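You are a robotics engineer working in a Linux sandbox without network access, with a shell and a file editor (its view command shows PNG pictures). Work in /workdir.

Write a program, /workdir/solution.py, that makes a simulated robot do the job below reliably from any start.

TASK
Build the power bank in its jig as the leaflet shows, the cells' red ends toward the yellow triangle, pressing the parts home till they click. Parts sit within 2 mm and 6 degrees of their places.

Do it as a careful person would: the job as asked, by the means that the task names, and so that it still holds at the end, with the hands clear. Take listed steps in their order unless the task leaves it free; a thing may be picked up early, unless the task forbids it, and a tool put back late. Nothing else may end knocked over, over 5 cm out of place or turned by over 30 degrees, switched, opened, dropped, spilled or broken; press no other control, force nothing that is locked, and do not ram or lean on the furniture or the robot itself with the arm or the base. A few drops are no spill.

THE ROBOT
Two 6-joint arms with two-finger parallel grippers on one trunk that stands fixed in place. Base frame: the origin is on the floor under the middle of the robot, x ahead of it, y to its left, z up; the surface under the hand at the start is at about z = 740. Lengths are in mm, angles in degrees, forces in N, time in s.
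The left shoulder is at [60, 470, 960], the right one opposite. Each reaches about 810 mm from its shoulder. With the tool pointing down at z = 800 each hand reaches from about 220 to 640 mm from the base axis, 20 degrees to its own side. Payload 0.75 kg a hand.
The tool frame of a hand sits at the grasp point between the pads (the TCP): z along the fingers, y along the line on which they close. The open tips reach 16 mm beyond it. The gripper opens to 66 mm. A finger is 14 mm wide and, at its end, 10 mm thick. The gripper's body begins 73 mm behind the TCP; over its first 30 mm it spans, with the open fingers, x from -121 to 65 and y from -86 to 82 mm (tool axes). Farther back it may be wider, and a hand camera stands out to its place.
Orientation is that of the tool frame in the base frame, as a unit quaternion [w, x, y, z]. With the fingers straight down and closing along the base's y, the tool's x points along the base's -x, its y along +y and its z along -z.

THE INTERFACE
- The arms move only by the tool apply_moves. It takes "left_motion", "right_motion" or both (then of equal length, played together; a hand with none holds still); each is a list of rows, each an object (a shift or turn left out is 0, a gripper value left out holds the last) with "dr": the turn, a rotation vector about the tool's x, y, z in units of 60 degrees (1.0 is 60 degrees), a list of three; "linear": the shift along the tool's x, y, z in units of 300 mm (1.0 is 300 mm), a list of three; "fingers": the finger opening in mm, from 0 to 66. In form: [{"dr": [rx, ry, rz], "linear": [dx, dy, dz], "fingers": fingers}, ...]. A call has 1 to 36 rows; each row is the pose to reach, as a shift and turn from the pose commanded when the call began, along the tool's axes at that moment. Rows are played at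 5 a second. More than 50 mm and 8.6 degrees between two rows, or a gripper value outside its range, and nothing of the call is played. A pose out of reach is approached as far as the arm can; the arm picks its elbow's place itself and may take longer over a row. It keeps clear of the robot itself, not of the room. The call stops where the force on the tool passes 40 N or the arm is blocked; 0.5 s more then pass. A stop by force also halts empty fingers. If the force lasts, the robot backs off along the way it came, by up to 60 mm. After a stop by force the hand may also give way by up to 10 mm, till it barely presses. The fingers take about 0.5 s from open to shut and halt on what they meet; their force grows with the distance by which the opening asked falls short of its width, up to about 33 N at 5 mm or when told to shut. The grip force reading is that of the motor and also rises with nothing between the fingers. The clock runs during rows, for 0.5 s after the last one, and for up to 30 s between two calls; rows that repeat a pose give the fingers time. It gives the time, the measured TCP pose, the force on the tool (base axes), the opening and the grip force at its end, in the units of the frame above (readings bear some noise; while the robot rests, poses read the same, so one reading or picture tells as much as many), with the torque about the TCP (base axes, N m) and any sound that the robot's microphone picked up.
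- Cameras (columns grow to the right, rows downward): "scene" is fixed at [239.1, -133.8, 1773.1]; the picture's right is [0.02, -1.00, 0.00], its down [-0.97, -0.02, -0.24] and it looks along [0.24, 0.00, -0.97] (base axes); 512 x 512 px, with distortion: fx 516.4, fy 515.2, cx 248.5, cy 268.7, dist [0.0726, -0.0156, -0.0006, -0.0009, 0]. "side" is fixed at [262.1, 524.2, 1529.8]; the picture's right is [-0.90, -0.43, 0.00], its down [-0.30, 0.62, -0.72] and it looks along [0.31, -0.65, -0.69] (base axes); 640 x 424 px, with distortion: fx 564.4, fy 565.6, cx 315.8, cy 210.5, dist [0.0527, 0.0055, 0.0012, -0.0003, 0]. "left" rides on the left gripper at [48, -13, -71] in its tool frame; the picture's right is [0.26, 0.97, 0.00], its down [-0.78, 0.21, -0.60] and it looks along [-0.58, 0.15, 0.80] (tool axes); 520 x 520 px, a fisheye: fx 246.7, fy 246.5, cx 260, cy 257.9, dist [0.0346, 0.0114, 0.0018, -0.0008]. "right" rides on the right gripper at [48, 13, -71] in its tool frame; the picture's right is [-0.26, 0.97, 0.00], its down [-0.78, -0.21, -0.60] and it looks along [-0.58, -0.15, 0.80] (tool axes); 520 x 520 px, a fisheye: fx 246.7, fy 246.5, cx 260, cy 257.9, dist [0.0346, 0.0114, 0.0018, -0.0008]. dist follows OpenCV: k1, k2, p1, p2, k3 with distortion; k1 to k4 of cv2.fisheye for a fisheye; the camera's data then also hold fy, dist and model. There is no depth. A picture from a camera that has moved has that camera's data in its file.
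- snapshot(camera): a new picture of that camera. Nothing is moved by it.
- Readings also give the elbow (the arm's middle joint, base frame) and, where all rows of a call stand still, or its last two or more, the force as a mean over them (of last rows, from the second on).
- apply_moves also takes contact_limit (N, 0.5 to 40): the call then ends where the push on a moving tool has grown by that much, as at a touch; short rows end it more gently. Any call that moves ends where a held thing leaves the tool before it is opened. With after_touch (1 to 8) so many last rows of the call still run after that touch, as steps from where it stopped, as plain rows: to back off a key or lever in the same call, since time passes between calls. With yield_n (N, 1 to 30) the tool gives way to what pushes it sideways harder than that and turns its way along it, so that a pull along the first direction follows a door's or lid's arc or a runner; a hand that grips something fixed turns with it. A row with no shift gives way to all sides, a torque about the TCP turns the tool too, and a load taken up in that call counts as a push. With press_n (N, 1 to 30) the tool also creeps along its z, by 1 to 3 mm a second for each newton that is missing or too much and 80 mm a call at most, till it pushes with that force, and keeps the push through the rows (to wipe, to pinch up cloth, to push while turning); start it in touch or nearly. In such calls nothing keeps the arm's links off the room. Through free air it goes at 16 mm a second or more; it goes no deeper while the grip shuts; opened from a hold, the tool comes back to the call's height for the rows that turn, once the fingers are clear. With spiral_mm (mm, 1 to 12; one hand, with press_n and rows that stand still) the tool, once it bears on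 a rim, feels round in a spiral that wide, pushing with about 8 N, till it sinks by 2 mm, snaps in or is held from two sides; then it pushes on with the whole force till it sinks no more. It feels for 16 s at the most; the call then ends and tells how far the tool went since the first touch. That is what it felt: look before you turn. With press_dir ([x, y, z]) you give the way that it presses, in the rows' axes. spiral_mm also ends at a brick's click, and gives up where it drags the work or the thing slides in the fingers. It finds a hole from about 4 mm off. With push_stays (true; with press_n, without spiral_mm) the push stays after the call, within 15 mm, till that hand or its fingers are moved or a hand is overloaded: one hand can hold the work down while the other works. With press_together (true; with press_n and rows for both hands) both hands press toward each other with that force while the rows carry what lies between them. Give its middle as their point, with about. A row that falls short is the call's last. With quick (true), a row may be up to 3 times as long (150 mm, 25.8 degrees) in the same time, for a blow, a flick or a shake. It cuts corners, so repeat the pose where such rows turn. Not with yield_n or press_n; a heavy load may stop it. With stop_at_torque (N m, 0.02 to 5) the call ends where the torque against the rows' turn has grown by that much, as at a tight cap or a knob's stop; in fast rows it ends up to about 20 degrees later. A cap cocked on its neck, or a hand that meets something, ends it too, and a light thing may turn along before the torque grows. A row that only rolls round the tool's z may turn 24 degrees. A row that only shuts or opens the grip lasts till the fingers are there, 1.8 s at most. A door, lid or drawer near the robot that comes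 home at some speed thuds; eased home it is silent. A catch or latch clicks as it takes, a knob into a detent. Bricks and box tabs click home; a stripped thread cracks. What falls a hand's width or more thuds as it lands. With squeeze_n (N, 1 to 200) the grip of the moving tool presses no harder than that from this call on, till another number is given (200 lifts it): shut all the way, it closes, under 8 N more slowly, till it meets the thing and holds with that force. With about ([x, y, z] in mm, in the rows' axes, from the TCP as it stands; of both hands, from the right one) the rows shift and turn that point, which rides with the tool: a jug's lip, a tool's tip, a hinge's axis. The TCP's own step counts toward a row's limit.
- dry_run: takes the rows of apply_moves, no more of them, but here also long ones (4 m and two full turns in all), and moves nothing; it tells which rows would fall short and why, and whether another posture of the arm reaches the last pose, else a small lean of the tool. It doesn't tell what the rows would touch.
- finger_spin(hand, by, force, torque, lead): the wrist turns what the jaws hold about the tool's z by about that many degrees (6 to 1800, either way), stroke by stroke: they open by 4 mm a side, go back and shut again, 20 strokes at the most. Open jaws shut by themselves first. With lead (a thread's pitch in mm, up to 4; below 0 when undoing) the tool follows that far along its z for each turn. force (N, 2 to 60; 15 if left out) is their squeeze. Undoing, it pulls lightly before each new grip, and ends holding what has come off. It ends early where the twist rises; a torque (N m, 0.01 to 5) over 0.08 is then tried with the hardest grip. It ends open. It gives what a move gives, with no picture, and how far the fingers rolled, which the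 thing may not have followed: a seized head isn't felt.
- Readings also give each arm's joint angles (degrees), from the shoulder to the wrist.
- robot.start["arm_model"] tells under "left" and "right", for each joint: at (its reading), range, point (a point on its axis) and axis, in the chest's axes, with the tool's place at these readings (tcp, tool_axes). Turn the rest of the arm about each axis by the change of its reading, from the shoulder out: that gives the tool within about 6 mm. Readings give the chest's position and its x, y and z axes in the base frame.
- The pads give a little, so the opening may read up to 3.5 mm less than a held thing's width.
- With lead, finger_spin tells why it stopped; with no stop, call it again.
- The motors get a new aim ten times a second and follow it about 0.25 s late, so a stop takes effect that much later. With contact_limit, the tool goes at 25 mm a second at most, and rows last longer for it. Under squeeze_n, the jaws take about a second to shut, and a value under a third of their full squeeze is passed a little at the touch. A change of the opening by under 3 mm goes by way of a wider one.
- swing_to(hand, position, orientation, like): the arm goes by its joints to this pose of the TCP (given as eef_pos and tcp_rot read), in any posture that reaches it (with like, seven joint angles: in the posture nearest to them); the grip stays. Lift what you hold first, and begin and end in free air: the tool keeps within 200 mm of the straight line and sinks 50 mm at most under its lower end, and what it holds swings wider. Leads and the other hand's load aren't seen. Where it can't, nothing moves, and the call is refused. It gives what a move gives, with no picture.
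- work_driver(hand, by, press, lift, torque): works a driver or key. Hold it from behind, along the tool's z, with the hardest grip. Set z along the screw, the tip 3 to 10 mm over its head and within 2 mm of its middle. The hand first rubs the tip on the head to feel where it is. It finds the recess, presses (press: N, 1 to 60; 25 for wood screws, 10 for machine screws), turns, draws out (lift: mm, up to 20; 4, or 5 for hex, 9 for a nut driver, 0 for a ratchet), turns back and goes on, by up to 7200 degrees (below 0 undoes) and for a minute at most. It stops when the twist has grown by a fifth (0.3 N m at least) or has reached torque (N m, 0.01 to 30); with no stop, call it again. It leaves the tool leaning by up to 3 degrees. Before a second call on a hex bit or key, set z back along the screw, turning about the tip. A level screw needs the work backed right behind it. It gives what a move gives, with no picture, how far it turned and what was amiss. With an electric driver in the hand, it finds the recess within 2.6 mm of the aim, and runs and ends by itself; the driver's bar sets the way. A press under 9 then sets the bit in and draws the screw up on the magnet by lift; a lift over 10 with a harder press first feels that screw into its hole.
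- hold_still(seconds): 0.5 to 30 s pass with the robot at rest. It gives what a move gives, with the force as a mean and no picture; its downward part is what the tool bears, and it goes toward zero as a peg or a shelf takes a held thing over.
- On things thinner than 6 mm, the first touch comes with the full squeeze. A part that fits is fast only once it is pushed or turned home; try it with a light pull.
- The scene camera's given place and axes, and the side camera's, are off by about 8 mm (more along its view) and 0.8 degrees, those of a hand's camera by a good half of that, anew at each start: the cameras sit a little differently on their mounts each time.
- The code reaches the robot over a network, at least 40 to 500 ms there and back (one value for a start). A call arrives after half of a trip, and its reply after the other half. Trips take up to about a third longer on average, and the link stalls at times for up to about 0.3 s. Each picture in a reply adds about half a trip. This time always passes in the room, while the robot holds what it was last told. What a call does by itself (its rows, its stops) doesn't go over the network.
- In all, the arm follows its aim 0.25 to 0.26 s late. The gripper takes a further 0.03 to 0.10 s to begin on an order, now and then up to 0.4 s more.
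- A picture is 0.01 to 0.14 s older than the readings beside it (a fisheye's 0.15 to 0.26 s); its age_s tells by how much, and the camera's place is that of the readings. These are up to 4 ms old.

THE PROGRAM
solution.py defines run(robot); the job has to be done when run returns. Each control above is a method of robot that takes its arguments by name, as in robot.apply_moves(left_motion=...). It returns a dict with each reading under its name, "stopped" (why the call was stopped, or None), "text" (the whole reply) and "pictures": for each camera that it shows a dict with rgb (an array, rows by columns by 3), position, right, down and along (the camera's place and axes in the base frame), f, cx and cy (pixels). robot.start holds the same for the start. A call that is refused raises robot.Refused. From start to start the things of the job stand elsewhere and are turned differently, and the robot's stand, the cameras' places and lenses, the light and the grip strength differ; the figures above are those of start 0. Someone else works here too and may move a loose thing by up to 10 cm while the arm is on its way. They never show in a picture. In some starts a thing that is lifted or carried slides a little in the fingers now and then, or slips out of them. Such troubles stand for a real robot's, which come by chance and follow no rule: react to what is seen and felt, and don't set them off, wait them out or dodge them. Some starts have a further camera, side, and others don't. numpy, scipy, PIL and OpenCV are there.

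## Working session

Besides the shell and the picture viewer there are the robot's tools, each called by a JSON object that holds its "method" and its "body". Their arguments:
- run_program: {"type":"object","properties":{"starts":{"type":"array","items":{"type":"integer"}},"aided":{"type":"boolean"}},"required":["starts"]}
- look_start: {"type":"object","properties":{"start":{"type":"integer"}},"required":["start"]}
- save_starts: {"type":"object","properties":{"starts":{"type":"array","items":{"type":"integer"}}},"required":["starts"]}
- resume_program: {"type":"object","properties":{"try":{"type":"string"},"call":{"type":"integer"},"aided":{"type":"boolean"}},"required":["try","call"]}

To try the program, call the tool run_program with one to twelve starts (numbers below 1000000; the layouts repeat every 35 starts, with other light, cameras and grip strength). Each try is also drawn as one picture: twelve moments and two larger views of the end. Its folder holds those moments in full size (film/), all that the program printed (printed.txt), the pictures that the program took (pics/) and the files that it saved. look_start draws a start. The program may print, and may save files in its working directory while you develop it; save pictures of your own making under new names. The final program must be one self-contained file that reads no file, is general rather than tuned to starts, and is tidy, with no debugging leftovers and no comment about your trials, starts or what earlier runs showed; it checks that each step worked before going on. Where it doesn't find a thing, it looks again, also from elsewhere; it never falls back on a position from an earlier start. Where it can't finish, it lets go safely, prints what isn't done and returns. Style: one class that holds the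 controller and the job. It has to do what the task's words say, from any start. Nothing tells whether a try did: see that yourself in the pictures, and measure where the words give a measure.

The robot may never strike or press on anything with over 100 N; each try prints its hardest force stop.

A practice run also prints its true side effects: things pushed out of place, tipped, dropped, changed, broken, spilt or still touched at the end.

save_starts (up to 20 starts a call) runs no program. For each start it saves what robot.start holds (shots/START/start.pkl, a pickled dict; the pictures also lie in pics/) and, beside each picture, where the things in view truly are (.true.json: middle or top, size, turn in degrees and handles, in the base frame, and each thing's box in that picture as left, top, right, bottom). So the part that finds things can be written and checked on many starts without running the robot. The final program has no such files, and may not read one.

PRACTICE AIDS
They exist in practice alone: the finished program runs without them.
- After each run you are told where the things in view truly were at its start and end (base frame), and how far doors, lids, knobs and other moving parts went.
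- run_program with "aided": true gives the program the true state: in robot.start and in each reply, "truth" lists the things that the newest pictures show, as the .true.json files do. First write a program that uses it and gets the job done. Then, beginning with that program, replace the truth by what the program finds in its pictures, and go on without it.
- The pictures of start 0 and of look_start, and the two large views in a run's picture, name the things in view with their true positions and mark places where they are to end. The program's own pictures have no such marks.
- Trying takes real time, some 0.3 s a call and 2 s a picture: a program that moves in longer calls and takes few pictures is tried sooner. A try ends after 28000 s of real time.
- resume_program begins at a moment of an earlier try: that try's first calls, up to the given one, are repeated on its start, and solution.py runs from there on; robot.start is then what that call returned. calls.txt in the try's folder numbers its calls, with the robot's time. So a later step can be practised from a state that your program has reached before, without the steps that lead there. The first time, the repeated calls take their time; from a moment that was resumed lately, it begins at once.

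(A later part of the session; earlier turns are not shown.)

```bash
cd /workdir; for d in runs/044_start{8,32,14,17,30,13}; do echo == $d; awk '/DONE charge board/{f=1} f' $d/log.txt | grep -E "LOAD|POPPED|REMEDY|WRENCH|LET GO|pop|snap|pressed|DONE|RECOVER|stopped" | sed 's/TRUE//g' | cut -c1-190 | head -48; done
```

```text
== runs/044_start8
 138   390 DONE charge board (296 200 771 h0 t0) clicks 1
      [149] stopped in row 3 (left hand): the held thing left the tool; the commanded pose is now the measured one 
 149   416 RECOVER the left arm was stopped: stopped in row 3 (left hand): the held thing left the tool; the commanded pose is now the measured one
 154   426 RECOVER the button is not where it was
 243   722 RECOVER the fingers do not get around the button
      [325]  snap
 328   944 DONE button (296 188 777 h-107 t0) clicks 2
 328   944 LOAD 0
      [333]  pop
 334   960  pressed button -0.5  (295 189 777 h-107 t0)
 334   960 POPPED 1
      [339]  snap
 340   978  pressed charge board 1.7 clicked (296 200 771 h0 t0)
 340   978 REMEDY press board loose 0 ['(296 200 771 h0 t0)', '(296 188 777 h-107 t0)', '(480 35 758 h0 t0)']
      [362]  snap
 365  1038 DONE indicator (296 207 775 h0 t0) clicks 3
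 365  1038 LOAD 0
      [372]  pop
 373  1056  pressed button -1.5  (295 189 777 h-107 t0)
 373  1056 POPPED 1
 379  1072  WRENCHED (0, 0, 15) [ -0.59   1.43   0.09  -2.29  -0.18 -14.75] 7.9 0 ['(296 200 770 h1 t0)', '(296 188 777 h-92 t0)', '(296 207 774 h1 t0)'] (365 200 767 h0 t0)
 381  1076  WRENCHED (0, 0, -25) [ 0.03 -0.39  0.15  3.71  0.09 24.42] 7.9 0 ['(296 200 771 h-1 t0)', '(296 188 777 h-131 t0)', '(296 207 775 h-1 t0)'] (365 200 767 h0 t0)
 383  1082  WRENCHED (-10, 0, 0) [ 2.5   1.41 -1.85  0.1  -9.91 -0.12] 7.9 0 ['(296 200 771 h1 t3)', '(296 188 778 h-106 t5)', '(296 207 775 h1 t3)'] (365 200 767 h0 t1)
 385  1087  WRENCHED (0, 10, 0) [-1.17  5.55 -0.89  9.75 -0.01 -1.41] 7.9 0 ['(296 200 773 h1 t10)', '(297 188 779 h-107 t11)', '(296 207 778 h1 t10)'] (365 200 767 h0 t0)
 390  1095  LET GO 0 ['(296 200 772 h1 t0)', '(296 188 778 h-107 t0)', '(296 207 776 h1 t0)'] (365 200 767 h0 t0)
 390  1095 REMEDY wrench loose 1 ['(296 200 772 h1 t0)', '(296 188 778 h-107 t0)', '(296 207 776 h1 t0)']
 400  1116  pressed button -1.1  (296 189 777 h-108 t0)
 400  1116 REMEDY press button loose 1 ['(296 201 770 h0 t0)', '(296 189 777 h-108 t0)', '(296 208 774 h0 t0)']
 412  1143  pressed button -1.2  (296 189 777 h-108 t0)
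 412  1143 REMEDY press button loose 1 ['(296 201 770 h0 t0)', '(296 189 777 h-108 t0)', '(296 208 774 h0 t0)']
== runs/044_start32
 139   376 DONE charge board (296 200 771 h0 t0) clicks 1
      [169]  snap
 170   444  pressed button -0.4 clicked (295 188 777 h-117 t0)
 170   444 DONE button (295 188 777 h-117 t0) clicks 2
 170   444 LOAD 0
      [176]  pop
 177   458  pressed button -0.5  (295 189 777 h-117 t0)
 177   458 POPPED 1
      [181]  snap
 182   471  pressed charge board 1.8 clicked (296 200 771 h0 t0)
 182   471 REMEDY press board loose 0 ['(296 200 771 h0 t0)', '(295 188 777 h-117 t0)', '(480 35 758 h0 t0)']
      [203]  snap
 206   526 DONE indicator (296 207 775 h0 t0) clicks 3
 206   526 LOAD 0
      [211]  pop
 212   540  pressed button -0.3  (295 189 777 h-117 t0)
 212   540 POPPED 1
 219   559  WRENCHED (0, 0, 15) [ -0.12   1.66   0.38  -1.93  -0.05 -14.78] 7.9 0 ['(296 200 771 h1 t1)', '(296 188 777 h-102 t1)', '(296 207 775 h1 t1)'] (365 200 767 h0 t0)
 221   563  WRENCHED (0, 0, -25) [ 0.07 -1.04 -0.18  3.57 -0.11 24.63] 7.9 0 ['(296 200 771 h-1 t1)', '(295 188 777 h-142 t1)', '(296 207 775 h-2 t1)'] (365 200 767 h0 t0)
 223   568  WRENCHED (-10, 0, 0) [  2.8    0.93  -2.5   -0.25 -10.29   0.06] 7.9 0 ['(296 200 772 h1 t4)', '(296 188 779 h-116 t6)', '(296 207 775 h1 t4)'] (365 200 767 h0 t0)
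      [224]  pop
 228   576  LET GO -1 ['(296 200 772 h0 t0)', '(296 188 779 h-117 t0)', '(296 207 776 h0 t0)'] (365 200 767 h0 t0)
 228   576 REMEDY wrench loose 2 ['(296 200 772 h0 t0)', '(296 188 779 h-117 t0)', '(296 207 776 h0 t0)']
      [232]  snap
 233   587  pressed button 0.9 clicked (296 188 778 h-115 t0)
 233   587 REMEDY press button loose 1 ['(296 200 771 h0 t0)', '(296 188 778 h-115 t0)', '(296 207 775 h0 t0)']
      [242]  snap
 243   607  pressed button -1.0 clicked (295 188 777 h-115 t0)
 243   607 REMEDY press button loose 0 ['(295 200 771 h0 t0)', '(295 188 777 h-115 t0)', '(295 207 775 h0 t0)']
== runs/044_start14
 139   431 DONE charge board (295 200 771 h0 t0) clicks 1
      [195]  snap
 196   579  pressed button -1.5 clicked (295 188 777 h137 t0)
 196   579 DONE button (295 188 777 h137 t0) clicks 2
 196   579 LOAD 0
      [203]  pop
 204   598  pressed button -1.5  (295 189 777 h137 t0)
 204   598 POPPED 1
      [208]  snap
 209   613  pressed charge board 1.0 clicked (295 200 771 h0 t0)
 209   613 REMEDY press board loose 0 ['(295 200 771 h0 t0)', '(295 188 777 h137 t0)', '(480 35 758 h0 t0)']
      [233]  snap
 236   683 DONE indicator (295 207 775 h0 t0) clicks 3
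 236   683 LOAD 0
      [242]  pop
 243   700  pressed button -1.4  (295 189 777 h137 t0)
 243   700 POPPED 1
 250   722  WRENCHED (0, 0, 15) [ -0.64   1.83  -1.11  -2.21  -0.05 -15.02] 7.7 0 ['(296 200 772 h1 t0)', '(296 188 778 h153 t1)', '(296 207 776 h2 t0)'] (365 200 767 h0 t0)
 252   726  WRENCHED (0, 0, -25) [ 0.06 -0.82 -0.69  3.43 -0.   24.34] 7.7 0 ['(296 200 772 h-1 t0)', '(296 189 778 h113 t0)', '(296 207 776 h-1 t0)'] (365 200 767 h0 t0)
 254   732  WRENCHED (-10, 0, 0) [  2.41   1.13  -2.56  -0.12 -10.34   0.03] 7.7 0 ['(296 200 772 h1 t4)', '(297 188 779 h137 t7)', '(296 207 775 h1 t4)'] (365 200 767 h0 t0)
      [255]  pop
 259   742  LET GO -1 ['(296 201 772 h0 t0)', '(296 189 779 h138 t0)', '(296 208 776 h0 t0)'] (365 200 767 h0 t0)
 259   742 REMEDY wrench loose 2 ['(296 201 772 h0 t0)', '(296 189 779 h138 t0)', '(296 208 776 h0 t0)']
      [263]  snap
 264   757  pressed button 0.7 clicked (296 188 778 h139 t0)
 264   757 REMEDY press button loose 1 ['(296 200 771 h0 t0)', '(296 188 778 h139 t0)', '(296 207 775 h1 t0)']
      [273]  snap
 274   782  pressed button -1.4 clicked (295 188 777 h139 t0)
 274   782 REMEDY press button loose 0 ['(295 200 771 h0 t0)', '(295 188 777 h139 t0)', '(295 207 775 h1 t0)']
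== runs/044_start17
 132   413 DONE charge board (346 0 771 h0 t0) clicks 1
      [166]  snap
 167   509  pressed button -2.4 clicked (345 -12 777 h-174 t0)
 167   509 DONE button (345 -12 777 h-174 t0) clicks 2
 167   509 LOAD 0
      [172]  pop
 173   525  pressed button -2.8  (345 -13 777 h-174 t0)
 173   525 POPPED 1
      [178]  snap
 179   542  pressed charge board -0.3 clicked (345 0 771 h0 t0)
 179   542 REMEDY press board loose 0 ['(345 0 771 h0 t0)', '(345 -12 777 h-174 t0)', '(530 -165 758 h0 t0)']
      [209]  snap
 210   624  pressed indicator -0.8 clicked (345 7 775 h0 t0)
 210   624 DONE indicator (345 7 775 h0 t0) clicks 3
 210   624 LOAD 0
      [216]  pop
 217   644  pressed button -1.9  (345 -13 778 h-174 t0)
 217   644 POPPED 1
 227   676  WRENCHED (0, 0, 15) [ -0.3    1.07   1.33  -1.83   0.15 -14.78] 7.6 0 ['(347 -1 771 h0 t1)', '(347 -13 777 h-158 t1)', '(347 6 775 h1 t1)'] (415 0 767 h0 t0)
 229   681  WRENCHED (0, 0, -25) [ 0.34 -1.18  0.6   3.41 -0.12 24.43] 7.6 0 ['(346 -1 771 h-1 t0)', '(346 -13 777 h163 t0)', '(346 6 775 h-1 t0)'] (415 0 767 h0 t0)
 231   686  WRENCHED (-10, 0, 0) [ 2.87  0.36  0.18  0.23 -9.96  0.22] 7.7 0 ['(346 0 771 h0 t1)', '(347 -12 777 h-170 t3)', '(346 7 774 h1 t1)'] (415 0 767 h0 t0)
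 233   692  WRENCHED (0, 10, 0) [-0.58  4.19 -0.86  9.86 -0.3  -1.57] 7.7 0 ['(347 0 775 h0 t12)', '(348 -13 779 h-171 t12)', '(347 6 779 h0 t12)'] (415 0 767 h0 t0)
 238   700  LET GO 0 ['(346 0 772 h0 t0)', '(346 -12 778 h-171 t0)', '(346 7 776 h1 t0)'] (415 0 767 h0 t0)
 238   700 REMEDY wrench loose 1 ['(346 0 772 h0 t0)', '(346 -12 778 h-171 t0)', '(346 7 776 h1 t0)']
 249   728  pressed button -1.6  (345 -11 777 h-171 t0)
 249   728 REMEDY press button loose 1 ['(345 1 770 h0 t0)', '(345 -11 777 h-171 t0)', '(345 8 774 h0 t0)']
 259   752  pressed button -1.4  (345 -11 777 h-171 t0)
 259   752 REMEDY press button loose 1 ['(345 1 770 h0 t0)', '(345 -11 777 h-171 t0)', '(345 8 774 h0 t0)']
 271   782 REMEDY lift button loose 1 ['(345 1 772 h0 t0)', '(345 -11 778 h-171 t0)', '(345 8 776 h0 t0)']
 281   806 REMEDY lift indicator loose 1 ['(345 1 772 h0 t0)', '(345 -11 778 h-171 t0)', '(345 8 776 h0 t0)']
 293   838  pressed button -2.0  (345 -12 777 h-171 t0)
 293   838 REMEDY press button loose 1 ['(345 0 770 h0 t0)', '(345 -12 777 h-171 t0)', '(345 7 774 h0 t0)']
 304   866  pressed button -2.2  (345 -12 777 h-171 t0)
 304   866 REMEDY press button loose 1 ['(345 0 770 h0 t0)', '(345 -12 777 h-171 t0)', '(345 7 774 h0 t0)']
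== runs/044_start30
 150   436 DONE charge board (296 50 771 h0 t0) clicks 1
 173   485 RECOVER the button is not where it was
      [187]  snap
 188   524  pressed button 0.7 clicked (295 38 777 h-54 t0)
 188   524 DONE button (295 38 777 h-54 t0) clicks 2
      [207]  snap
 210   574 DONE indicator (296 57 775 h0 t0) clicks 3
 210   574 LOAD 0
      [217]  pop
 218   594  pressed button 0.1  (296 37 777 h-54 t0)
 218   594 POPPED 1
 228   622  WRENCHED (0, 0, 15) [  0.52   1.23   0.19  -1.85  -0.31 -15.06] 7.2 0 ['(296 49 770 h1 t0)', '(297 37 777 h-38 t1)', '(296 56 774 h1 t0)'] (365 50 767 h0 t0)
 230   626  WRENCHED (0, 0, -25) [ 0.27 -1.03  0.16  3.44 -0.16 24.42] 7.2 0 ['(296 49 770 h0 t0)', '(296 37 777 h-78 t1)', '(297 56 774 h0 t0)'] (365 50 767 h0 t0)
 232   630  WRENCHED (-10, 0, 0) [ 4.39 -0.02 -0.64 -0.22 -9.96 -0.01] 7.2 0 ['(296 50 770 h0 t0)', '(296 39 777 h-50 t2)', '(296 57 774 h1 t0)'] (365 50 767 h0 t0)
 234   635  WRENCHED (0, 10, 0) [-1.32  4.93 -1.58  9.88 -0.56 -1.6 ] 7.3 0 ['(297 49 774 h1 t12)', '(298 36 779 h-50 t13)', '(297 55 779 h1 t12)'] (365 50 767 h0 t1)
 239   644  LET GO 0 ['(296 50 772 h0 t0)', '(296 38 778 h-52 t0)', '(296 57 776 h1 t0)'] (365 50 767 h0 t0)
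 239   644 REMEDY wrench loose 1 ['(296 50 772 h0 t0)', '(296 38 778 h-52 t0)', '(296 57 776 h1 t0)']
 249   665  pressed button -1.4  (295 39 777 h-52 t0)
 249   665 REMEDY press button loose 1 ['(295 51 770 h0 t0)', '(295 39 777 h-52 t0)', '(295 58 774 h0 t0)']
 259   685  pressed button -1.4  (295 39 777 h-52 t0)
 259   685 REMEDY press button loose 1 ['(295 51 770 h0 t0)', '(295 39 777 h-52 t0)', '(295 58 774 h0 t0)']
 270   710 REMEDY lift button loose 1 ['(295 50 772 h0 t0)', '(296 38 778 h-50 t0)', '(295 57 776 h1 t0)']
 282   738 REMEDY lift indicator loose 1 ['(296 50 772 h0 t0)', '(296 38 778 h-50 t0)', '(296 57 776 h0 t0)']
 292   759  pressed button -1.4  (295 39 777 h-50 t0)
 292   759 REMEDY press button loose 1 ['(295 51 770 h0 t0)', '(295 39 777 h-50 t0)', '(295 58 774 h0 t0)']
 302   780  pressed button -1.3  (295 39 777 h-50 t0)
 302   780 REMEDY press button loose 1 ['(295 51 770 h0 t0)', '(295 39 777 h-50 t0)', '(295 58 774 h0 t0)']
== runs/044_start13
 150   454 DONE charge board (295 50 771 h0 t0) clicks 1
      [208]  snap
      [209]  pop
 209   603  pressed button -2.0 clicked (295 37 777 h162 t0)
 209   603 DONE button (295 37 777 h162 t0) clicks 1
 219   633  WRENCHED (0, 0, 15) [ -0.12   0.23  -0.37  -0.06   0.11 -15.1 ] 7.6 0 ['(296 49 772 h1 t1)', '(296 37 778 h177 t1)', '(480 -115 758 h0 t0)'] (365 50 767 h0 t0)
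 221   637  WRENCHED (0, 0, -25) [-0.2  -0.22 -0.41 -0.1  -0.08 24.77] 7.6 0 ['(296 49 772 h0 t1)', '(296 37 778 h137 t1)', '(480 -115 758 h0 t0)'] (365 50 767 h0 t0)
 223   641  WRENCHED (-10, 0, 0) [-0.72  3.99 -0.21  9.8   0.05  0.03] 7.6 0 ['(296 49 771 h0 t3)', '(297 38 778 h162 t7)', '(480 -115 758 h0 t0)'] (365 50 767 h0 t1)
 225   646  WRENCHED (0, 10, 0) [-4.45 -0.11 -0.73  0.2  10.01  0.04] 7.6 0 ['(296 49 773 h1 t10)', '(297 37 779 h162 t10)', '(480 -115 758 h0 t0)'] (365 50 767 h0 t0)
 230   654  LET GO 0 ['(296 50 772 h0 t0)', '(296 38 778 h161 t0)', '(480 -115 758 h0 t0)'] (365 50 767 h0 t0)
 230   654 REMEDY wrench loose 1 ['(296 50 772 h0 t0)', '(296 38 778 h161 t0)', '(480 -115 758 h0 t0)']
 240   679  pressed button -1.2  (296 39 777 h161 t0)
 240   679 REMEDY press button loose 1 ['(296 51 770 h0 t0)', '(296 39 777 h161 t0)', '(480 -115 758 h0 t0)']
 251   704  pressed button -1.4  (295 39 777 h161 t0)
 251   704 REMEDY press button loose 1 ['(295 51 770 h0 t0)', '(295 39 777 h161 t0)', '(480 -115 758 h0 t0)']
 262   730 REMEDY lift button loose 1 ['(296 50 772 h0 t0)', '(296 38 778 h161 t0)', '(480 -115 758 h0 t0)']
 272   755  pressed button -1.9  (296 38 777 h161 t0)
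 272   755 REMEDY press button loose 1 ['(296 50 770 h0 t0)', '(296 38 777 h161 t0)', '(480 -115 758 h0 t0)']
 282   777  pressed button -2.1  (295 39 777 h161 t0)
 282   777 REMEDY press button loose 1 ['(295 51 770 h0 t0)', '(295 39 777 h161 t0)', '(480 -115 758 h0 t0)']
```

```bash
cd /workdir; awk '/DONE charge board/{f=1} f' runs/044_start22/log.txt | grep -vE "asm|settle" | sed 's/TRUE//g' | cut -c1-175 | head -75
```

```text
 159   436 DONE charge board (296 200 771 h0 t0) clicks 1
 159   436 STEP 6 button cpu 74 mem 263
 159   436  plan button right w15 g1.0 take 7.1 lean 0 gap 31 leave 0.0 lean 0 rise 0.0 (array([318., -60., 750.]), -90, 'up0.0')  5.9s
 164   459   refit button 0.22 43 [ 0.02  2.88  0.01  0.   -0.   -0.48] (253.9 14.5 765.2 h92.2 up0.00) (291 -198 747 h21 t0) 
 164   459 RECOVER the button is not where it was
 171   471   locate button at [254.  14.] 0.30 m3 (254.5 15.5 764.8 h95.2 up0.00) (291 -198 747 h21 t0)  2.9s
 174   483 overview scene
 180   500   locate button at [255.  -4.] 0.44 m15 (256.1 17.3 763.8 h90.5 up0.00) (291 -198 747 h21 t0)  3.0s
 185   516   locate button at [435.  12.] 0.36 m5 (434.5 11.6 753.7 h150.2 up-1.00) (291 -198 747 h21 t0)  2.7s
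 195   543   locate button at [ 380. -160.] 0.31 m1 (359.8 -162.8 746.2 h90.6 up-0.01) (291 -198 747 h21 t0)  2.9s
 208   586   locate button at [ 303. -112.] 0.25 m-5 (296.6 -130.2 752.6 h145.3 up0.00) (291 -198 747 h21 t0)  2.6s
 208   586  plan button None  0.5s
 208   586  plan button None DARING 0.6s
 208   586  drag inf 0.2s
 208   586  turning inf
 208   586 RECOVER the button lies where the hands cannot take it
 213   601 overview scene
 219   618   locate upper shell at [323.   9.] 0.94 m439 (323.3 9.4 759.1 h-0.6 up1.00) (328 13 759 h0 t0)  2.9s
 226   641   locate cell at [ 653. -115.] 0.79 m143 (646.2 -116.6 749.2 h-172.4 up1.00) (652 -110 749 h-172 t0)  1.7s
 233   666   locate cell at [ 545. -183.] 0.74 m133 (550.0 -184.1 748.8 h-7.9 up1.00) (557 -179 749 h-7 t0)  1.7s
 238   683   locate cell at [ 384. -189.] 0.85 m158 (387.4 -193.7 748.9 h-62.1 up1.00) (394 -190 749 h-62 t0)  1.8s
 243   698   locate cell at [ 324. -150.] 0.79 m162 (319.1 -143.9 753.7 h133.3 up1.00) (325 -140 754 h134 t0)  1.6s
 251   726   locate port panel at [437.  25.] 0.71 m82 (435.1 24.7 752.3 h177.2 up1.00) (441 30 754 h178 t0)  5.5s
 258   751   locate torch panel at [548.  66.] 0.74 m112 (542.7 65.3 751.5 h90.0 up0.99) (547 72 752 h90 t8)  5.4s
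 267   784   locate window at [474. -61.] 0.76 m69 (474.7 -60.2 754.2 h-0.6 up1.00) (480 -55 755 h0 t0)  2.7s
 275   810   locate button at [256.  17.] 0.43 m12 (251.6 15.5 764.5 h-179.3 up-0.01) (291 -198 747 h21 t0)  3.1s
 280   827   locate button at [255.  -3.] 0.31 m4 (254.8 16.5 764.2 h104.9 up0.00) (291 -198 747 h21 t0)  2.9s
 283   836 overview scene
 289   852   locate button at [ 284. -199.] 0.85 m48 (284.4 -200.4 746.6 h69.2 up-1.00) (291 -198 747 h21 t0)  2.7s
 289   852  plan button right w9 g4.0 take 14.4 lean 40 gap 25 leave 16.3 lean 37 rise 0.0 (array([438., -24., 750.]), 90, 'up0.0')  8.9s
 294   879   refit button 0.82 47 [ 0.33  0.58 -0.14 -0.01  0.   -0.  ] (284.7 -199.8 747.4 h69.2 up-1.00) (291 -198 747 h21 t0) 
 296   881   refit button 0.75 103 [ 0.02  0.13 -0.3  -0.01  0.    0.  ] (284.7 -199.7 747.2 h69.2 up-1.00) (291 -198 747 h21 t0) 
 299   888   ground -1.28 calls 3
 299   888   refit button 0.86 89 [-0.71 -1.18 -0.03 -0.01 -0.   -0.  ] (284.0 -200.8 746.2 h69.2 up-1.00) (291 -198 747 h21 t0) 
 303   895   held (0.61) 0.46 28 gap 7.8 [ 0.38 -0.11 -0.97  0.16 -7.8  -0.26] SLID (283.9 -201.7 767.7 h-111.1 up-0.99) (290 -199 768 h21 t1) 
 303   895  plan button right w9 g4.0 take - leave 7.9 lean 32 rise 0.0 (array([438., -24., 752.]), 0, 'up-1.0')  9.0s
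 308   921   held (0.73) 0.73 25 gap 7.8 [-0.01 -0.    0.02  0.01  0.14 -0.01]  (437.5 -24.3 765.1 h119.7 up-1.00) (443 -20 765 h-108 t8) 
 310   926   release (438.0 -23.6 752.8 h120.0 up-1.00) seat (292.1 183.3 776.2 h-0.5 up1.00) gap 7.8 [-16.7 -12.1   6.6]
 314   931   refit button 0.84 47 [ 0.73 -0.53 -0.15  0.    0.   -0.05] (438.8 -24.1 752.4 h-0.0 up-1.00) (445 -20 752 h-108 t0) 
 314   931  plan button right w9 g4.0 take 14.9 lean 45 gap 25 leave 27.0 lean 32 rise 0.0 (array([332., -38., 750.]), -60, 'up0.0')  7.7s
 316   942   refit button 0.86 49 [ 0.01 -0.58 -0.17  0.    0.01  0.06] (438.8 -24.7 752.3 h0.0 up-1.00) (445 -20 752 h-108 t0) 
 318   944   refit button 0.82 100 [ 0.02 -0.03 -0.33  0.01  0.01 -0.02] (438.8 -24.8 752.2 h-0.0 up-1.00) (445 -20 752 h-108 t0) 
 321   950   ground -1.27 calls 3
 321   950   refit button 0.89 86 [-0.49  1.3   0.1   0.01  0.01 -0.  ] (438.3 -23.5 751.3 h-0.0 up-1.00) (445 -20 752 h-108 t0) 
 325   957   held (0.62) 0.35 24 gap 8.0 [-0.76 -0.1  -0.9   0.03 -7.71 -0.05] SLID (435.7 -25.1 768.5 h119.9 up-0.99) (442 -22 769 h-108 t2) 
 325   957  plan button right w9 g4.0 take - leave 10.6 lean 37 rise 0.0 (array([332., -38., 752.]), 0, 'up-1.0')  10.5s
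 327   972   held (0.61) 0.57 32 gap 8.0 [ 0.02  0.05  0.14 -0.    0.43  0.01]  (332.9 -37.2 766.3 h90.1 up-1.00) (338 -36 767 h-137 t7) 
 329   977   release (331.7 -38.1 751.8 h90.0 up-1.00) seat (292.1 183.3 776.2 h-0.5 up1.00) gap 8.0 [-8.1 -9.  10. ]
 333   982   refit button 0.68 50 [-0.   -2.41 -0.15  0.    0.    0.27] (331.7 -40.5 752.3 h0.3 up-1.00) (337 -38 752 h-137 t0) 
 333   982  plan button left w9 g4.0 take 12.2 lean 40 gap 18 leave 15.8 lean 37 rise 0.0 (array([438., -24., 750.]), -90, 'up0.0')  6.1s
 340  1012   refit button 0.86 47 [-1.9  -1.82 -0.16 -0.   -0.01 -0.27] (329.8 -42.3 752.3 h0.0 up-1.00) (337 -38 752 h-137 t0) 
 342  1014   refit button 0.81 103 [-0.03 -0.07 -0.37 -0.01 -0.01 -0.02] (329.7 -42.4 752.1 h-0.0 up-1.00) (337 -38 752 h-137 t0) 
 342  1014   ground 0.00 calls 0
 348  1028   held (0.91) 0.45 37 gap 8.1 [-1.33 -0.04  2.6   0.42 -2.66 -1.28] SLID (332.0 -43.7 771.7 h0.3 up-1.00) (336 -40 773 h-136 t4) 
 348  1028  plan button left w9 g4.0 take - leave 10.2 lean 37 rise 0.0 (array([318., -60., 752.]), 120, 'up-1.0')  9.1s
 353  1054   held (0.70) 0.70 34 gap 8.1 [ 0.03 -0.03  0.08  0.    0.17  0.  ]  (318.9 -60.9 769.7 h-120.3 up-1.00) (325 -55 771 h103 t4) 
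 355  1059   release (318.0 -59.2 751.2 h-120.0 up-1.00) seat (292.2 183.3 776.2 h-0.5 up1.00) gap 8.1 [1.7 0.4 6.2]
 359  1065   refit button 0.85 50 [ 0.9   2.49 -0.26 -0.01 -0.    0.24] (318.9 -56.7 752.2 h120.2 up-1.00) (325 -53 752 h104 t0) 
 359  1065  plan button left w9 g4.0 take 11.6 lean 40 gap 25 leave 15.9 lean 37 rise 0.0 (array([438., -24., 750.]), -90, 'up0.0')  6.5s
 361  1075   refit button 0.90 47 [-0.4   0.09 -0.13 -0.01 -0.   -0.26] (318.5 -56.6 752.4 h120.0 up-1.00) (325 -53 752 h104 t0) 
 363  1077   refit button 0.84 102 [ 0.07  0.14 -0.32 -0.   -0.01 -0.03] (318.6 -56.5 752.2 h120.0 up-1.00) (325 -53 752 h104 t0) 
 366  1083   ground -1.14 calls 3
 366  1083   refit button 0.93 92 [ 0.2  -1.15 -0.06 -0.01 -0.   -0.02] (318.8 -57.6 751.3 h119.9 up-1.00) (325 -53 752 h104 t0) 
 370  1091   held (0.70) 0.48 32 gap 7.8 [-1.44  0.11  1.61  0.18 -1.88 -0.41]  (319.6 -57.4 768.9 h-89.3 up-1.00) (325 -52 770 h108 t1) 
 373  1100   held (0.68) 0.68 31 gap 7.8 [-0.11 -0.   -0.04 -0.01 -0.13  0.02]  (436.6 -24.8 763.9 h90.3 up-0.23) (442 -19 766 h-87 t79) 
 375  1105   release (438.8 -24.0 749.0 h89.4 up-0.23) seat (292.2 183.3 776.2 h-0.5 up1.00) gap 7.8 [0.8 1.3 5.6]
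 384  1128   locate button at [439. -23.] 0.82 m52 (438.9 -23.6 748.8 h72.4 up-0.00) (444 -18 750 h-90 t90)  2.6s
 384  1128  plan button right w9 g1.0 take 24.0 lean 47 gap 25 leave 13.2 lean 30 rise 0.0 (array([316., -44., 752.]), 90, 'up1.0')  6.0s
Traceback (most recent call last):
  File "/workdir/lib/trace.py", line 112, in go
    try:b.run()
        ~~~~~^^
  File "solution.py", line 45, in run
    for i in (0,5,6):s.build_in(P[i]);P[i].done=True
                     ~~~~~~~~~~^^^^^^
```

```bash
cd /workdir; for s in 8 30 14 13; do echo == $s; awk '/DONE charge board/{f=1} /DONE button/{print;exit} f' runs/044_start$s/log.txt | grep -vE "asm|  refit|STEP" | sed 's/TRUE//g; s/array//; s/66666666666*//; s/33333333333*//' | cut -c1-150 | head -62; done
```

```text
== 8
 138   390 DONE charge board (296 200 771 h0 t0) clicks 1
 138   390  plan button left w9 g0.0 take 1.8 lean 16 gap 25 leave 3.4 lean 16 rise 0.0 SEAT  0.4s
 147   410   ground -0.76 calls 5
 148   414   settle 1 [ 0.33 -0.54  0.74]
      [149] stopped in row 3 (left hand): the held thing left the tool; the commanded pose is now the measured one 
 149   416 RECOVER the left arm was stopped: stopped in row 3 (left hand): the held thing left the tool; the commanded pose is now the measured one
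 151   418  plan button left w9 g0.0 take 1.9 lean 16 gap 25 leave 3.6 lean 16 rise 0.0 SEAT  0.4s
 154   426 RECOVER the button is not where it was
 160   439 overview scene
 166   456   locate upper shell at [326.  13.] 0.92 m420 (325.9 12.7 759.5 h-0.3 up1.00) (328 13 759 h0 t0)  2.9s
 175   486   locate cell at [ 595. -185.] 0.89 m201 (598.6 -176.4 749.0 h74.7 up1.00) (602 -175 749 h75 t0)  1.7s
 180   502   locate cell at [ 472. -186.] 0.78 m149 (476.1 -179.3 751.6 h66.1 up1.00) (479 -179 752 h66 t5)  1.7s
 185   517   locate cell at [ 413. -218.] 0.75 m138 (409.0 -220.6 749.5 h-153.9 up1.00) (412 -220 749 h-154 t11)  1.7s
 190   533   locate cell at [ 297. -153.] 0.76 m140 (304.4 -151.7 753.7 h6.2 up1.00) (307 -152 754 h6 t0)  1.6s
 199   564   locate port panel at [647.  36.] 0.29 m-1 (657.5 34.3 742.7 h149.1 up0.00) (560 -187 749 h-160 t0)  6.2s
 203   582 overview scene
 209   598   locate port panel at [ 555. -186.] 0.60 m90 (556.8 -188.1 749.8 h-160.1 up1.00) (560 -187 749 h-160 t0)  5.5s
 215   621   locate torch panel at [248. -47.] 0.80 m135 (248.2 -47.4 753.7 h114.1 up1.00) (251 -47 754 h114 t0)  5.6s
 220   640   locate window at [477. -56.] 0.76 m76 (477.2 -55.9 754.0 h-0.3 up1.00) (480 -55 755 h0 t0)  2.7s
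 228   667   locate button at [515.  50.] 0.14 m-14 (488.3 73.4 754.3 h108.7 up0.51) (649 41 745 h146 t90)  2.9s
 236   694   locate button at [645.  40.] 0.82 m43 (646.0 39.2 743.5 h142.0 up-0.00) (649 41 745 h146 t90)  2.7s
 236   694  plan button left w9 g6.2 take 23.3 lean 47 gap 25 leave 14.2 lean 34 rise 0.0 (([316., -90., 750.]), 0, 'up0.0')  6.1s
 241   714   ground 0.00 calls 0
 243   722   settle 2 [ 1.29 -2.66  4.79]
 243   722 RECOVER the fingers do not get around the button
 252   744   locate button at [645.  39.] 0.89 m50 (645.8 39.4 744.1 h143.2 up-0.00) (649 41 745 h146 t90)  2.7s
 252   744  plan button left w9 g6.2 take 27.9 lean 47 gap 18 leave 14.2 lean 34 rise 0.0 (([316., -90., 750.]), 0, 'up0.0')  6.5s
 256   760   ground 0.00 calls 0
 258   767   settle 2 [ 0.17 -0.6  -0.03]
 261   771   held (0.81) 0.81 18 gap 8.2 [ 0.29 -0.1   0.19 -0.04  0.63 -0.06]  (644.2 41.1 757.6 h137.3 up-0.03) (648 43 759 h146 t91) 
 264   780   held (0.95) 0.95 17 gap 8.1 [ 0.03 -0.05  0.08 -0.01  0.69 -0.01]  (315.0 -89.8 762.7 h179.6 up-0.25) (320 -88 760 h172 t103) 
 267   788   release (316.8 -92.2 751.0 h-178.0 up-0.22) seat (294.4 187.2 776.2 h-0.3 up1.00) gap 8.0 [-2.6  8.5  8.1]
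 271   794  plan button right w9 g1.0 take 18.7 lean 47 gap 25 leave 12.5 lean 30 rise 0.0 (([318., -42., 752.]), 0, 'up1.0')  5.2s
 283   831   ground -0.85 calls 3
 285   838   settle 2 [0.6  0.25 0.76]
 288   842   held (0.74) 0.55 38 gap 8.0 [ 0.42 -0.17  1.3  -0.17 14.04 -0.32] SLID (314.4 -88.3 765.5 h-1.4 up0.24) (320 -88 767 h-179 t90) 
 288   842  plan button right w9 g1.0 take - leave 6.2 lean 29 rise 0.0 (([318., -42., 752.]), 0, 'up1.0')  4.5s
 292   857   held (0.84) 0.84 35 gap 8.0 [ 0.06 -0.04  0.01 -0.01  0.06 -0.01]  (317.7 -42.4 765.8 h179.8 up1.00) (322 -42 769 h-15 t14) 
 294   862   release (317.8 -42.2 751.1 h179.9 up1.00) seat (294.4 187.2 776.2 h-0.3 up1.00) gap 8.0 [2.2 2.7 5.3]
 302   881   locate button at [318. -42.] 0.83 m49 (321.7 -42.3 751.4 h0.7 up1.00) (324 -42 752 h-16 t0)  2.9s
 302   881  plan button left w9 g0.0 take 0.2 lean 0 gap 25 leave 0.1 lean 0 rise 0.0 SEAT  0.4s
 311   908   ground 1.39 calls 2
 313   916   settle 2 [0.46 0.44 0.22]
 316   920   held (0.70) 0.70 31 gap 8.0 [-0.27 -0.01 -0.02  0.03 -0.59  0.  ]  (320.8 -40.7 772.1 h-89.5 up1.00) (324 -41 771 h-16 t1) 
 319   927   held (0.66) 0.57 29 gap 8.0 [-0.09  0.01  0.01  0.01 -0.59 -0.  ]  (294.4 186.3 795.3 h179.5 up1.00) (295 187 795 h-106 t1) 
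 321   929   held (0.58) 0.52 29 gap 8.0 [-0.03 -0.05  0.06  0.   -0.2   0.  ]  (295.2 186.8 785.3 h179.4 up1.00) (296 188 785 h-107 t1) 
 322   933   settle 1 [ 0.2   0.09 -0.49]
 324   938   push left 2.15 [ 0.12 -0.27  1.09] [-4.3  4.   8.7]
      [325]  snap
 325   939   push left 4. [-0.09  0.22  0.09] [-0.3  1.1 11.7]
 325   939   release (294.2 187.7 776.5 h179.2 up1.00) seat (294.3 187.6 776.4 h-0.5 up1.00) gap 8.0 [-0.3  1.1 11.7]
 328   944 DONE button (296 188 777 h-107 t0) clicks 2
== 30
 150   436 DONE charge board (296 50 771 h0 t0) clicks 1
 150   436  plan button right w9 g0.0 take 0.0 lean 0 gap 25 leave 0.0 lean 1 rise 0.0 SEAT  0.2s
 157   450   ground 0.66 calls 3
 158   453   settle 1 [ 0.57  0.13 -0.11]
 161   457   held (0.78) 0.58 32 gap 7.8 [-1.4   0.21  2.3  -0.44 -2.3   0.04]  (441.1 -327.8 768.4 h-0.8 up1.00) (447 -323 770 h-54 t1) 
 164   468   held (0.61) 0.58 29 gap 7.8 [-0.06  0.01 -0.01 -0.01  0.17 -0.  ]  (294.6 34.1 797.4 h-0.5 up1.00) (295 37 799 h-53 t2) 
 166   470   held (0.55) 0.49 27 gap 7.8 [ 0.01  0.02 -0.   -0.01  0.32 -0.  ]  (293.2 34.6 786.7 h-0.5 up1.00) (294 38 789 h-53 t3) 
 168   478   settle 2 [ 0.08 -0.1   0.35]
 169   480   release (294.2 33.4 777.2 h-1.0 up1.00) seat (294.5 34.3 776.6 h-0.9 up1.00) gap 7.8 [ -7.4 -16.4   3.7]
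 173   485 RECOVER the button is not where it was
 180   499   locate button at [294.  34.] 0.69 m35 (294.3 34.5 777.4 h-0.7 up1.00) (296 38 778 h-53 t0)  3.2s
 183   514   settle 2 [ 0.51 -0.24 -0.18]
 185   518   push right 2.15 [0.13 0.07 2.14] [3.9 8.4 7.9]
 186   520   push right 4. [-0.44 -0.56  2.09] [ 1.8  5.8 10.2]
      [187]  snap
 187   522   push right 6.5 [-0.54 -0.85  0.69] [ -5.3 -10.1   8.8]
 188   524  pressed button 0.7 clicked (295 38 777 h-54 t0)
 188   524 DONE button (295 38 777 h-54 t0) clicks 2
== 14
 139   431 DONE charge board (295 200 771 h0 t0) clicks 1
 139   431  plan button left w9 g0.0 take 7.1 lean 32 gap 25 leave 7.1 lean 32 rise 0.0 (([320., -40., 752.]), 0, 'up1.0')  2.2s
 148   454   ground -1.97 calls 4
 150   462   settle 2 [ 0.2  -0.14 -0.46]
 153   467   held (0.78) 0.56 41 gap 8.1 [-2.36  0.2   3.82 -0.33  3.99  0.39] SLID (578.2 20.1 762.0 h-42.6 up1.00) (578 19 766 h-86 t0) 
 153   467  plan button left w9 g0.0 take - leave 8.9 lean 36 rise 0.0 (([306., -30., 752.]), 0, 'up1.0')  2.3s
 156   479   held (0.83) 0.83 38 gap 8.1 [-0.19  0.07 -0.03 -0.04 -0.3  -0.01]  (308.7 -30.8 766.8 h-89.9 up1.00) (311 -29 768 h-133 t4) 
 158   484   release (306.1 -29.9 751.8 h-90.1 up1.00) seat (292.7 189.8 776.2 h0.2 up1.00) gap 8.1 [-3.3  7.4  6.2]
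 162   491  plan button left w9 g0.0 take 0.0 lean 0 gap 25 leave 0.0 lean 0 rise 0.0 SEAT  0.3s
 170   510   ground 0.39 calls 3
 171   515   settle 1 [-0.37  0.32  0.74]
 174   520   held (0.67) 0.62 29 gap 7.8 [ 0.18 -0.02  0.11 -0.   -0.33  0.  ]  (305.9 -24.0 771.0 h-90.1 up1.00) (308 -27 771 h-133 t1) 
 177   528   held (0.69) 0.65 27 gap 7.8 [ 0.01  0.03  0.02  0.01 -0.38 -0.  ]  (293.3 189.8 795.8 h-179.9 up1.00) (296 188 796 h137 t1) 
 179   531   held (0.58) 0.54 27 gap 7.8 [ 0.11 -0.04  0.09  0.   -0.19  0.  ]  (293.2 190.7 784.3 h180.0 up1.00) (296 189 785 h137 t2) 
 182   543   settle 3 [-0.2  -0.01 -0.56]
 183   546   release (293.4 189.0 778.0 h-179.8 up1.00) seat (292.3 190.1 776.7 h0.2 up1.00) gap 7.8 [-5.1  4.9  4.1]
 187   551   locate button at [293. 190.] 0.57 m12 (284.6 187.9 773.8 h-5.3 up-0.00) (296 187 778 h137 t0)  2.6s
 189   564   settle 1 [-0.4   0.73 -0.1 ]
 191   568   push left 2.15 [-0.23  0.72  0.33] [-1.8  2.6  4.7]
 192   570   push left 4. [-0.45  0.95  0.05] [ 1.2 -0.8  9.8]
 193   572   push left 6.5 [-0.24  0.91 -0.26] [ 3.7 -1.7 11.7]
 194   574   push left 8. [-0.36  1.26 -1.27] [-0.6  1.8  9.7]
      [195]  snap
 195   576   push left 10.82 [-0.77  0.74 -1.51] [ 2.8 -1.9 18.3]
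 196   579  pressed button -1.5 clicked (295 188 777 h137 t0)
 196   579 DONE button (295 188 777 h137 t0) clicks 2
== 13
 150   454 DONE charge board (295 50 771 h0 t0) clicks 1
 150   454  plan button left w9 g0.0 take 7.1 lean 32 gap 25 leave 7.1 lean 32 rise 0.0 (([366., -12., 748.]), 0, 'up1.0')  1.9s
 161   483   ground -2.28 calls 4
 165   497   settle 4 [-0.43  0.84 -1.12]
 168   501   held (0.81) 0.62 42 gap 7.8 [-2.18  0.25  3.1  -0.03  3.13  0.32] SLID (550.9 18.5 759.3 h-60.2 up1.00) (550 27 763 h-113 t1) 
 168   501  plan button left w9 g0.0 take - leave 8.6 lean 35 rise 0.0 (([294., -94., 752.]), 0, 'up1.0')  2.0s
 171   512   held (0.71) 0.71 34 gap 7.8 [ 0.01  0.05  0.07 -0.02 -0.04  0.01]  (294.5 -93.3 766.5 h-89.7 up1.00) (297 -88 769 h-142 t3) 
 173   518   release (294.8 -95.2 753.2 h-89.9 up1.00) seat (295.5 35.3 776.2 h-0.5 up1.00) gap 7.8 [ 3.  -3.4  5.2]
 177   523  plan button right w9 g0.0 take 0.0 lean 0 gap 25 leave 0.0 lean 0 rise 0.0 SEAT  0.2s
 184   540   ground 0.00 calls 0
 186   548   settle 2 [ 0.18 -0.05 -0.77]
 189   552   held (0.65) 0.65 27 gap 8.1 [-0.63 -0.03 -0.21  0.01 -0.22  0.  ]  (295.4 -93.2 774.2 h59.9 up1.00) (297 -91 775 h-137 t2) 
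 191   557   held (0.61) 0.58 27 gap 8.1 [-0.22  0.   -0.02 -0.01 -0.42 -0.  ]  (295.2 35.0 797.3 h-0.5 up1.00) (296 37 798 h162 t1) 
 193   559   held (0.55) 0.49 29 gap 8.1 [-0.05 -0.04 -0.03  0.   -0.34  0.01]  (293.6 35.3 786.5 h-0.6 up1.00) (294 37 787 h162 t2) 
 196   570   settle 3 [ 0.19 -0.47  0.36]
 197   573   release (294.9 36.5 778.3 h-0.7 up1.00) seat (295.2 35.7 777.4 h-0.6 up1.00) gap 8.1 [ -6.2 -12.2   3.4]
 201   579   locate button at [295.  36.] 0.49 m10 (294.3 33.2 779.0 h-179.1 up0.10) (296 38 778 h162 t0)  2.8s
 203   591   settle 1 [ 0.37 -0.71 -0.15]
 205   595   push right 2.15 [ 0.31  0.52 -0.79] [ 5.3 11.9  8.8]
 206   597   push right 4. [-0.12 -0.   -0.88] [0.9 1.1 9.1]
 207   599   push right 6.5 [-0.28 -0.23 -0.96] [-2.9 -8.3  9.8]
      [208]  snap
 208   601   push right 8. [ 0.08  0.07 -1.96] [-4.2 -9.  10.2]
      [209]  pop
 209   603  pressed button -2.0 clicked (295 37 777 h162 t0)
 209   603 DONE button (295 37 777 h162 t0) clicks 1
```

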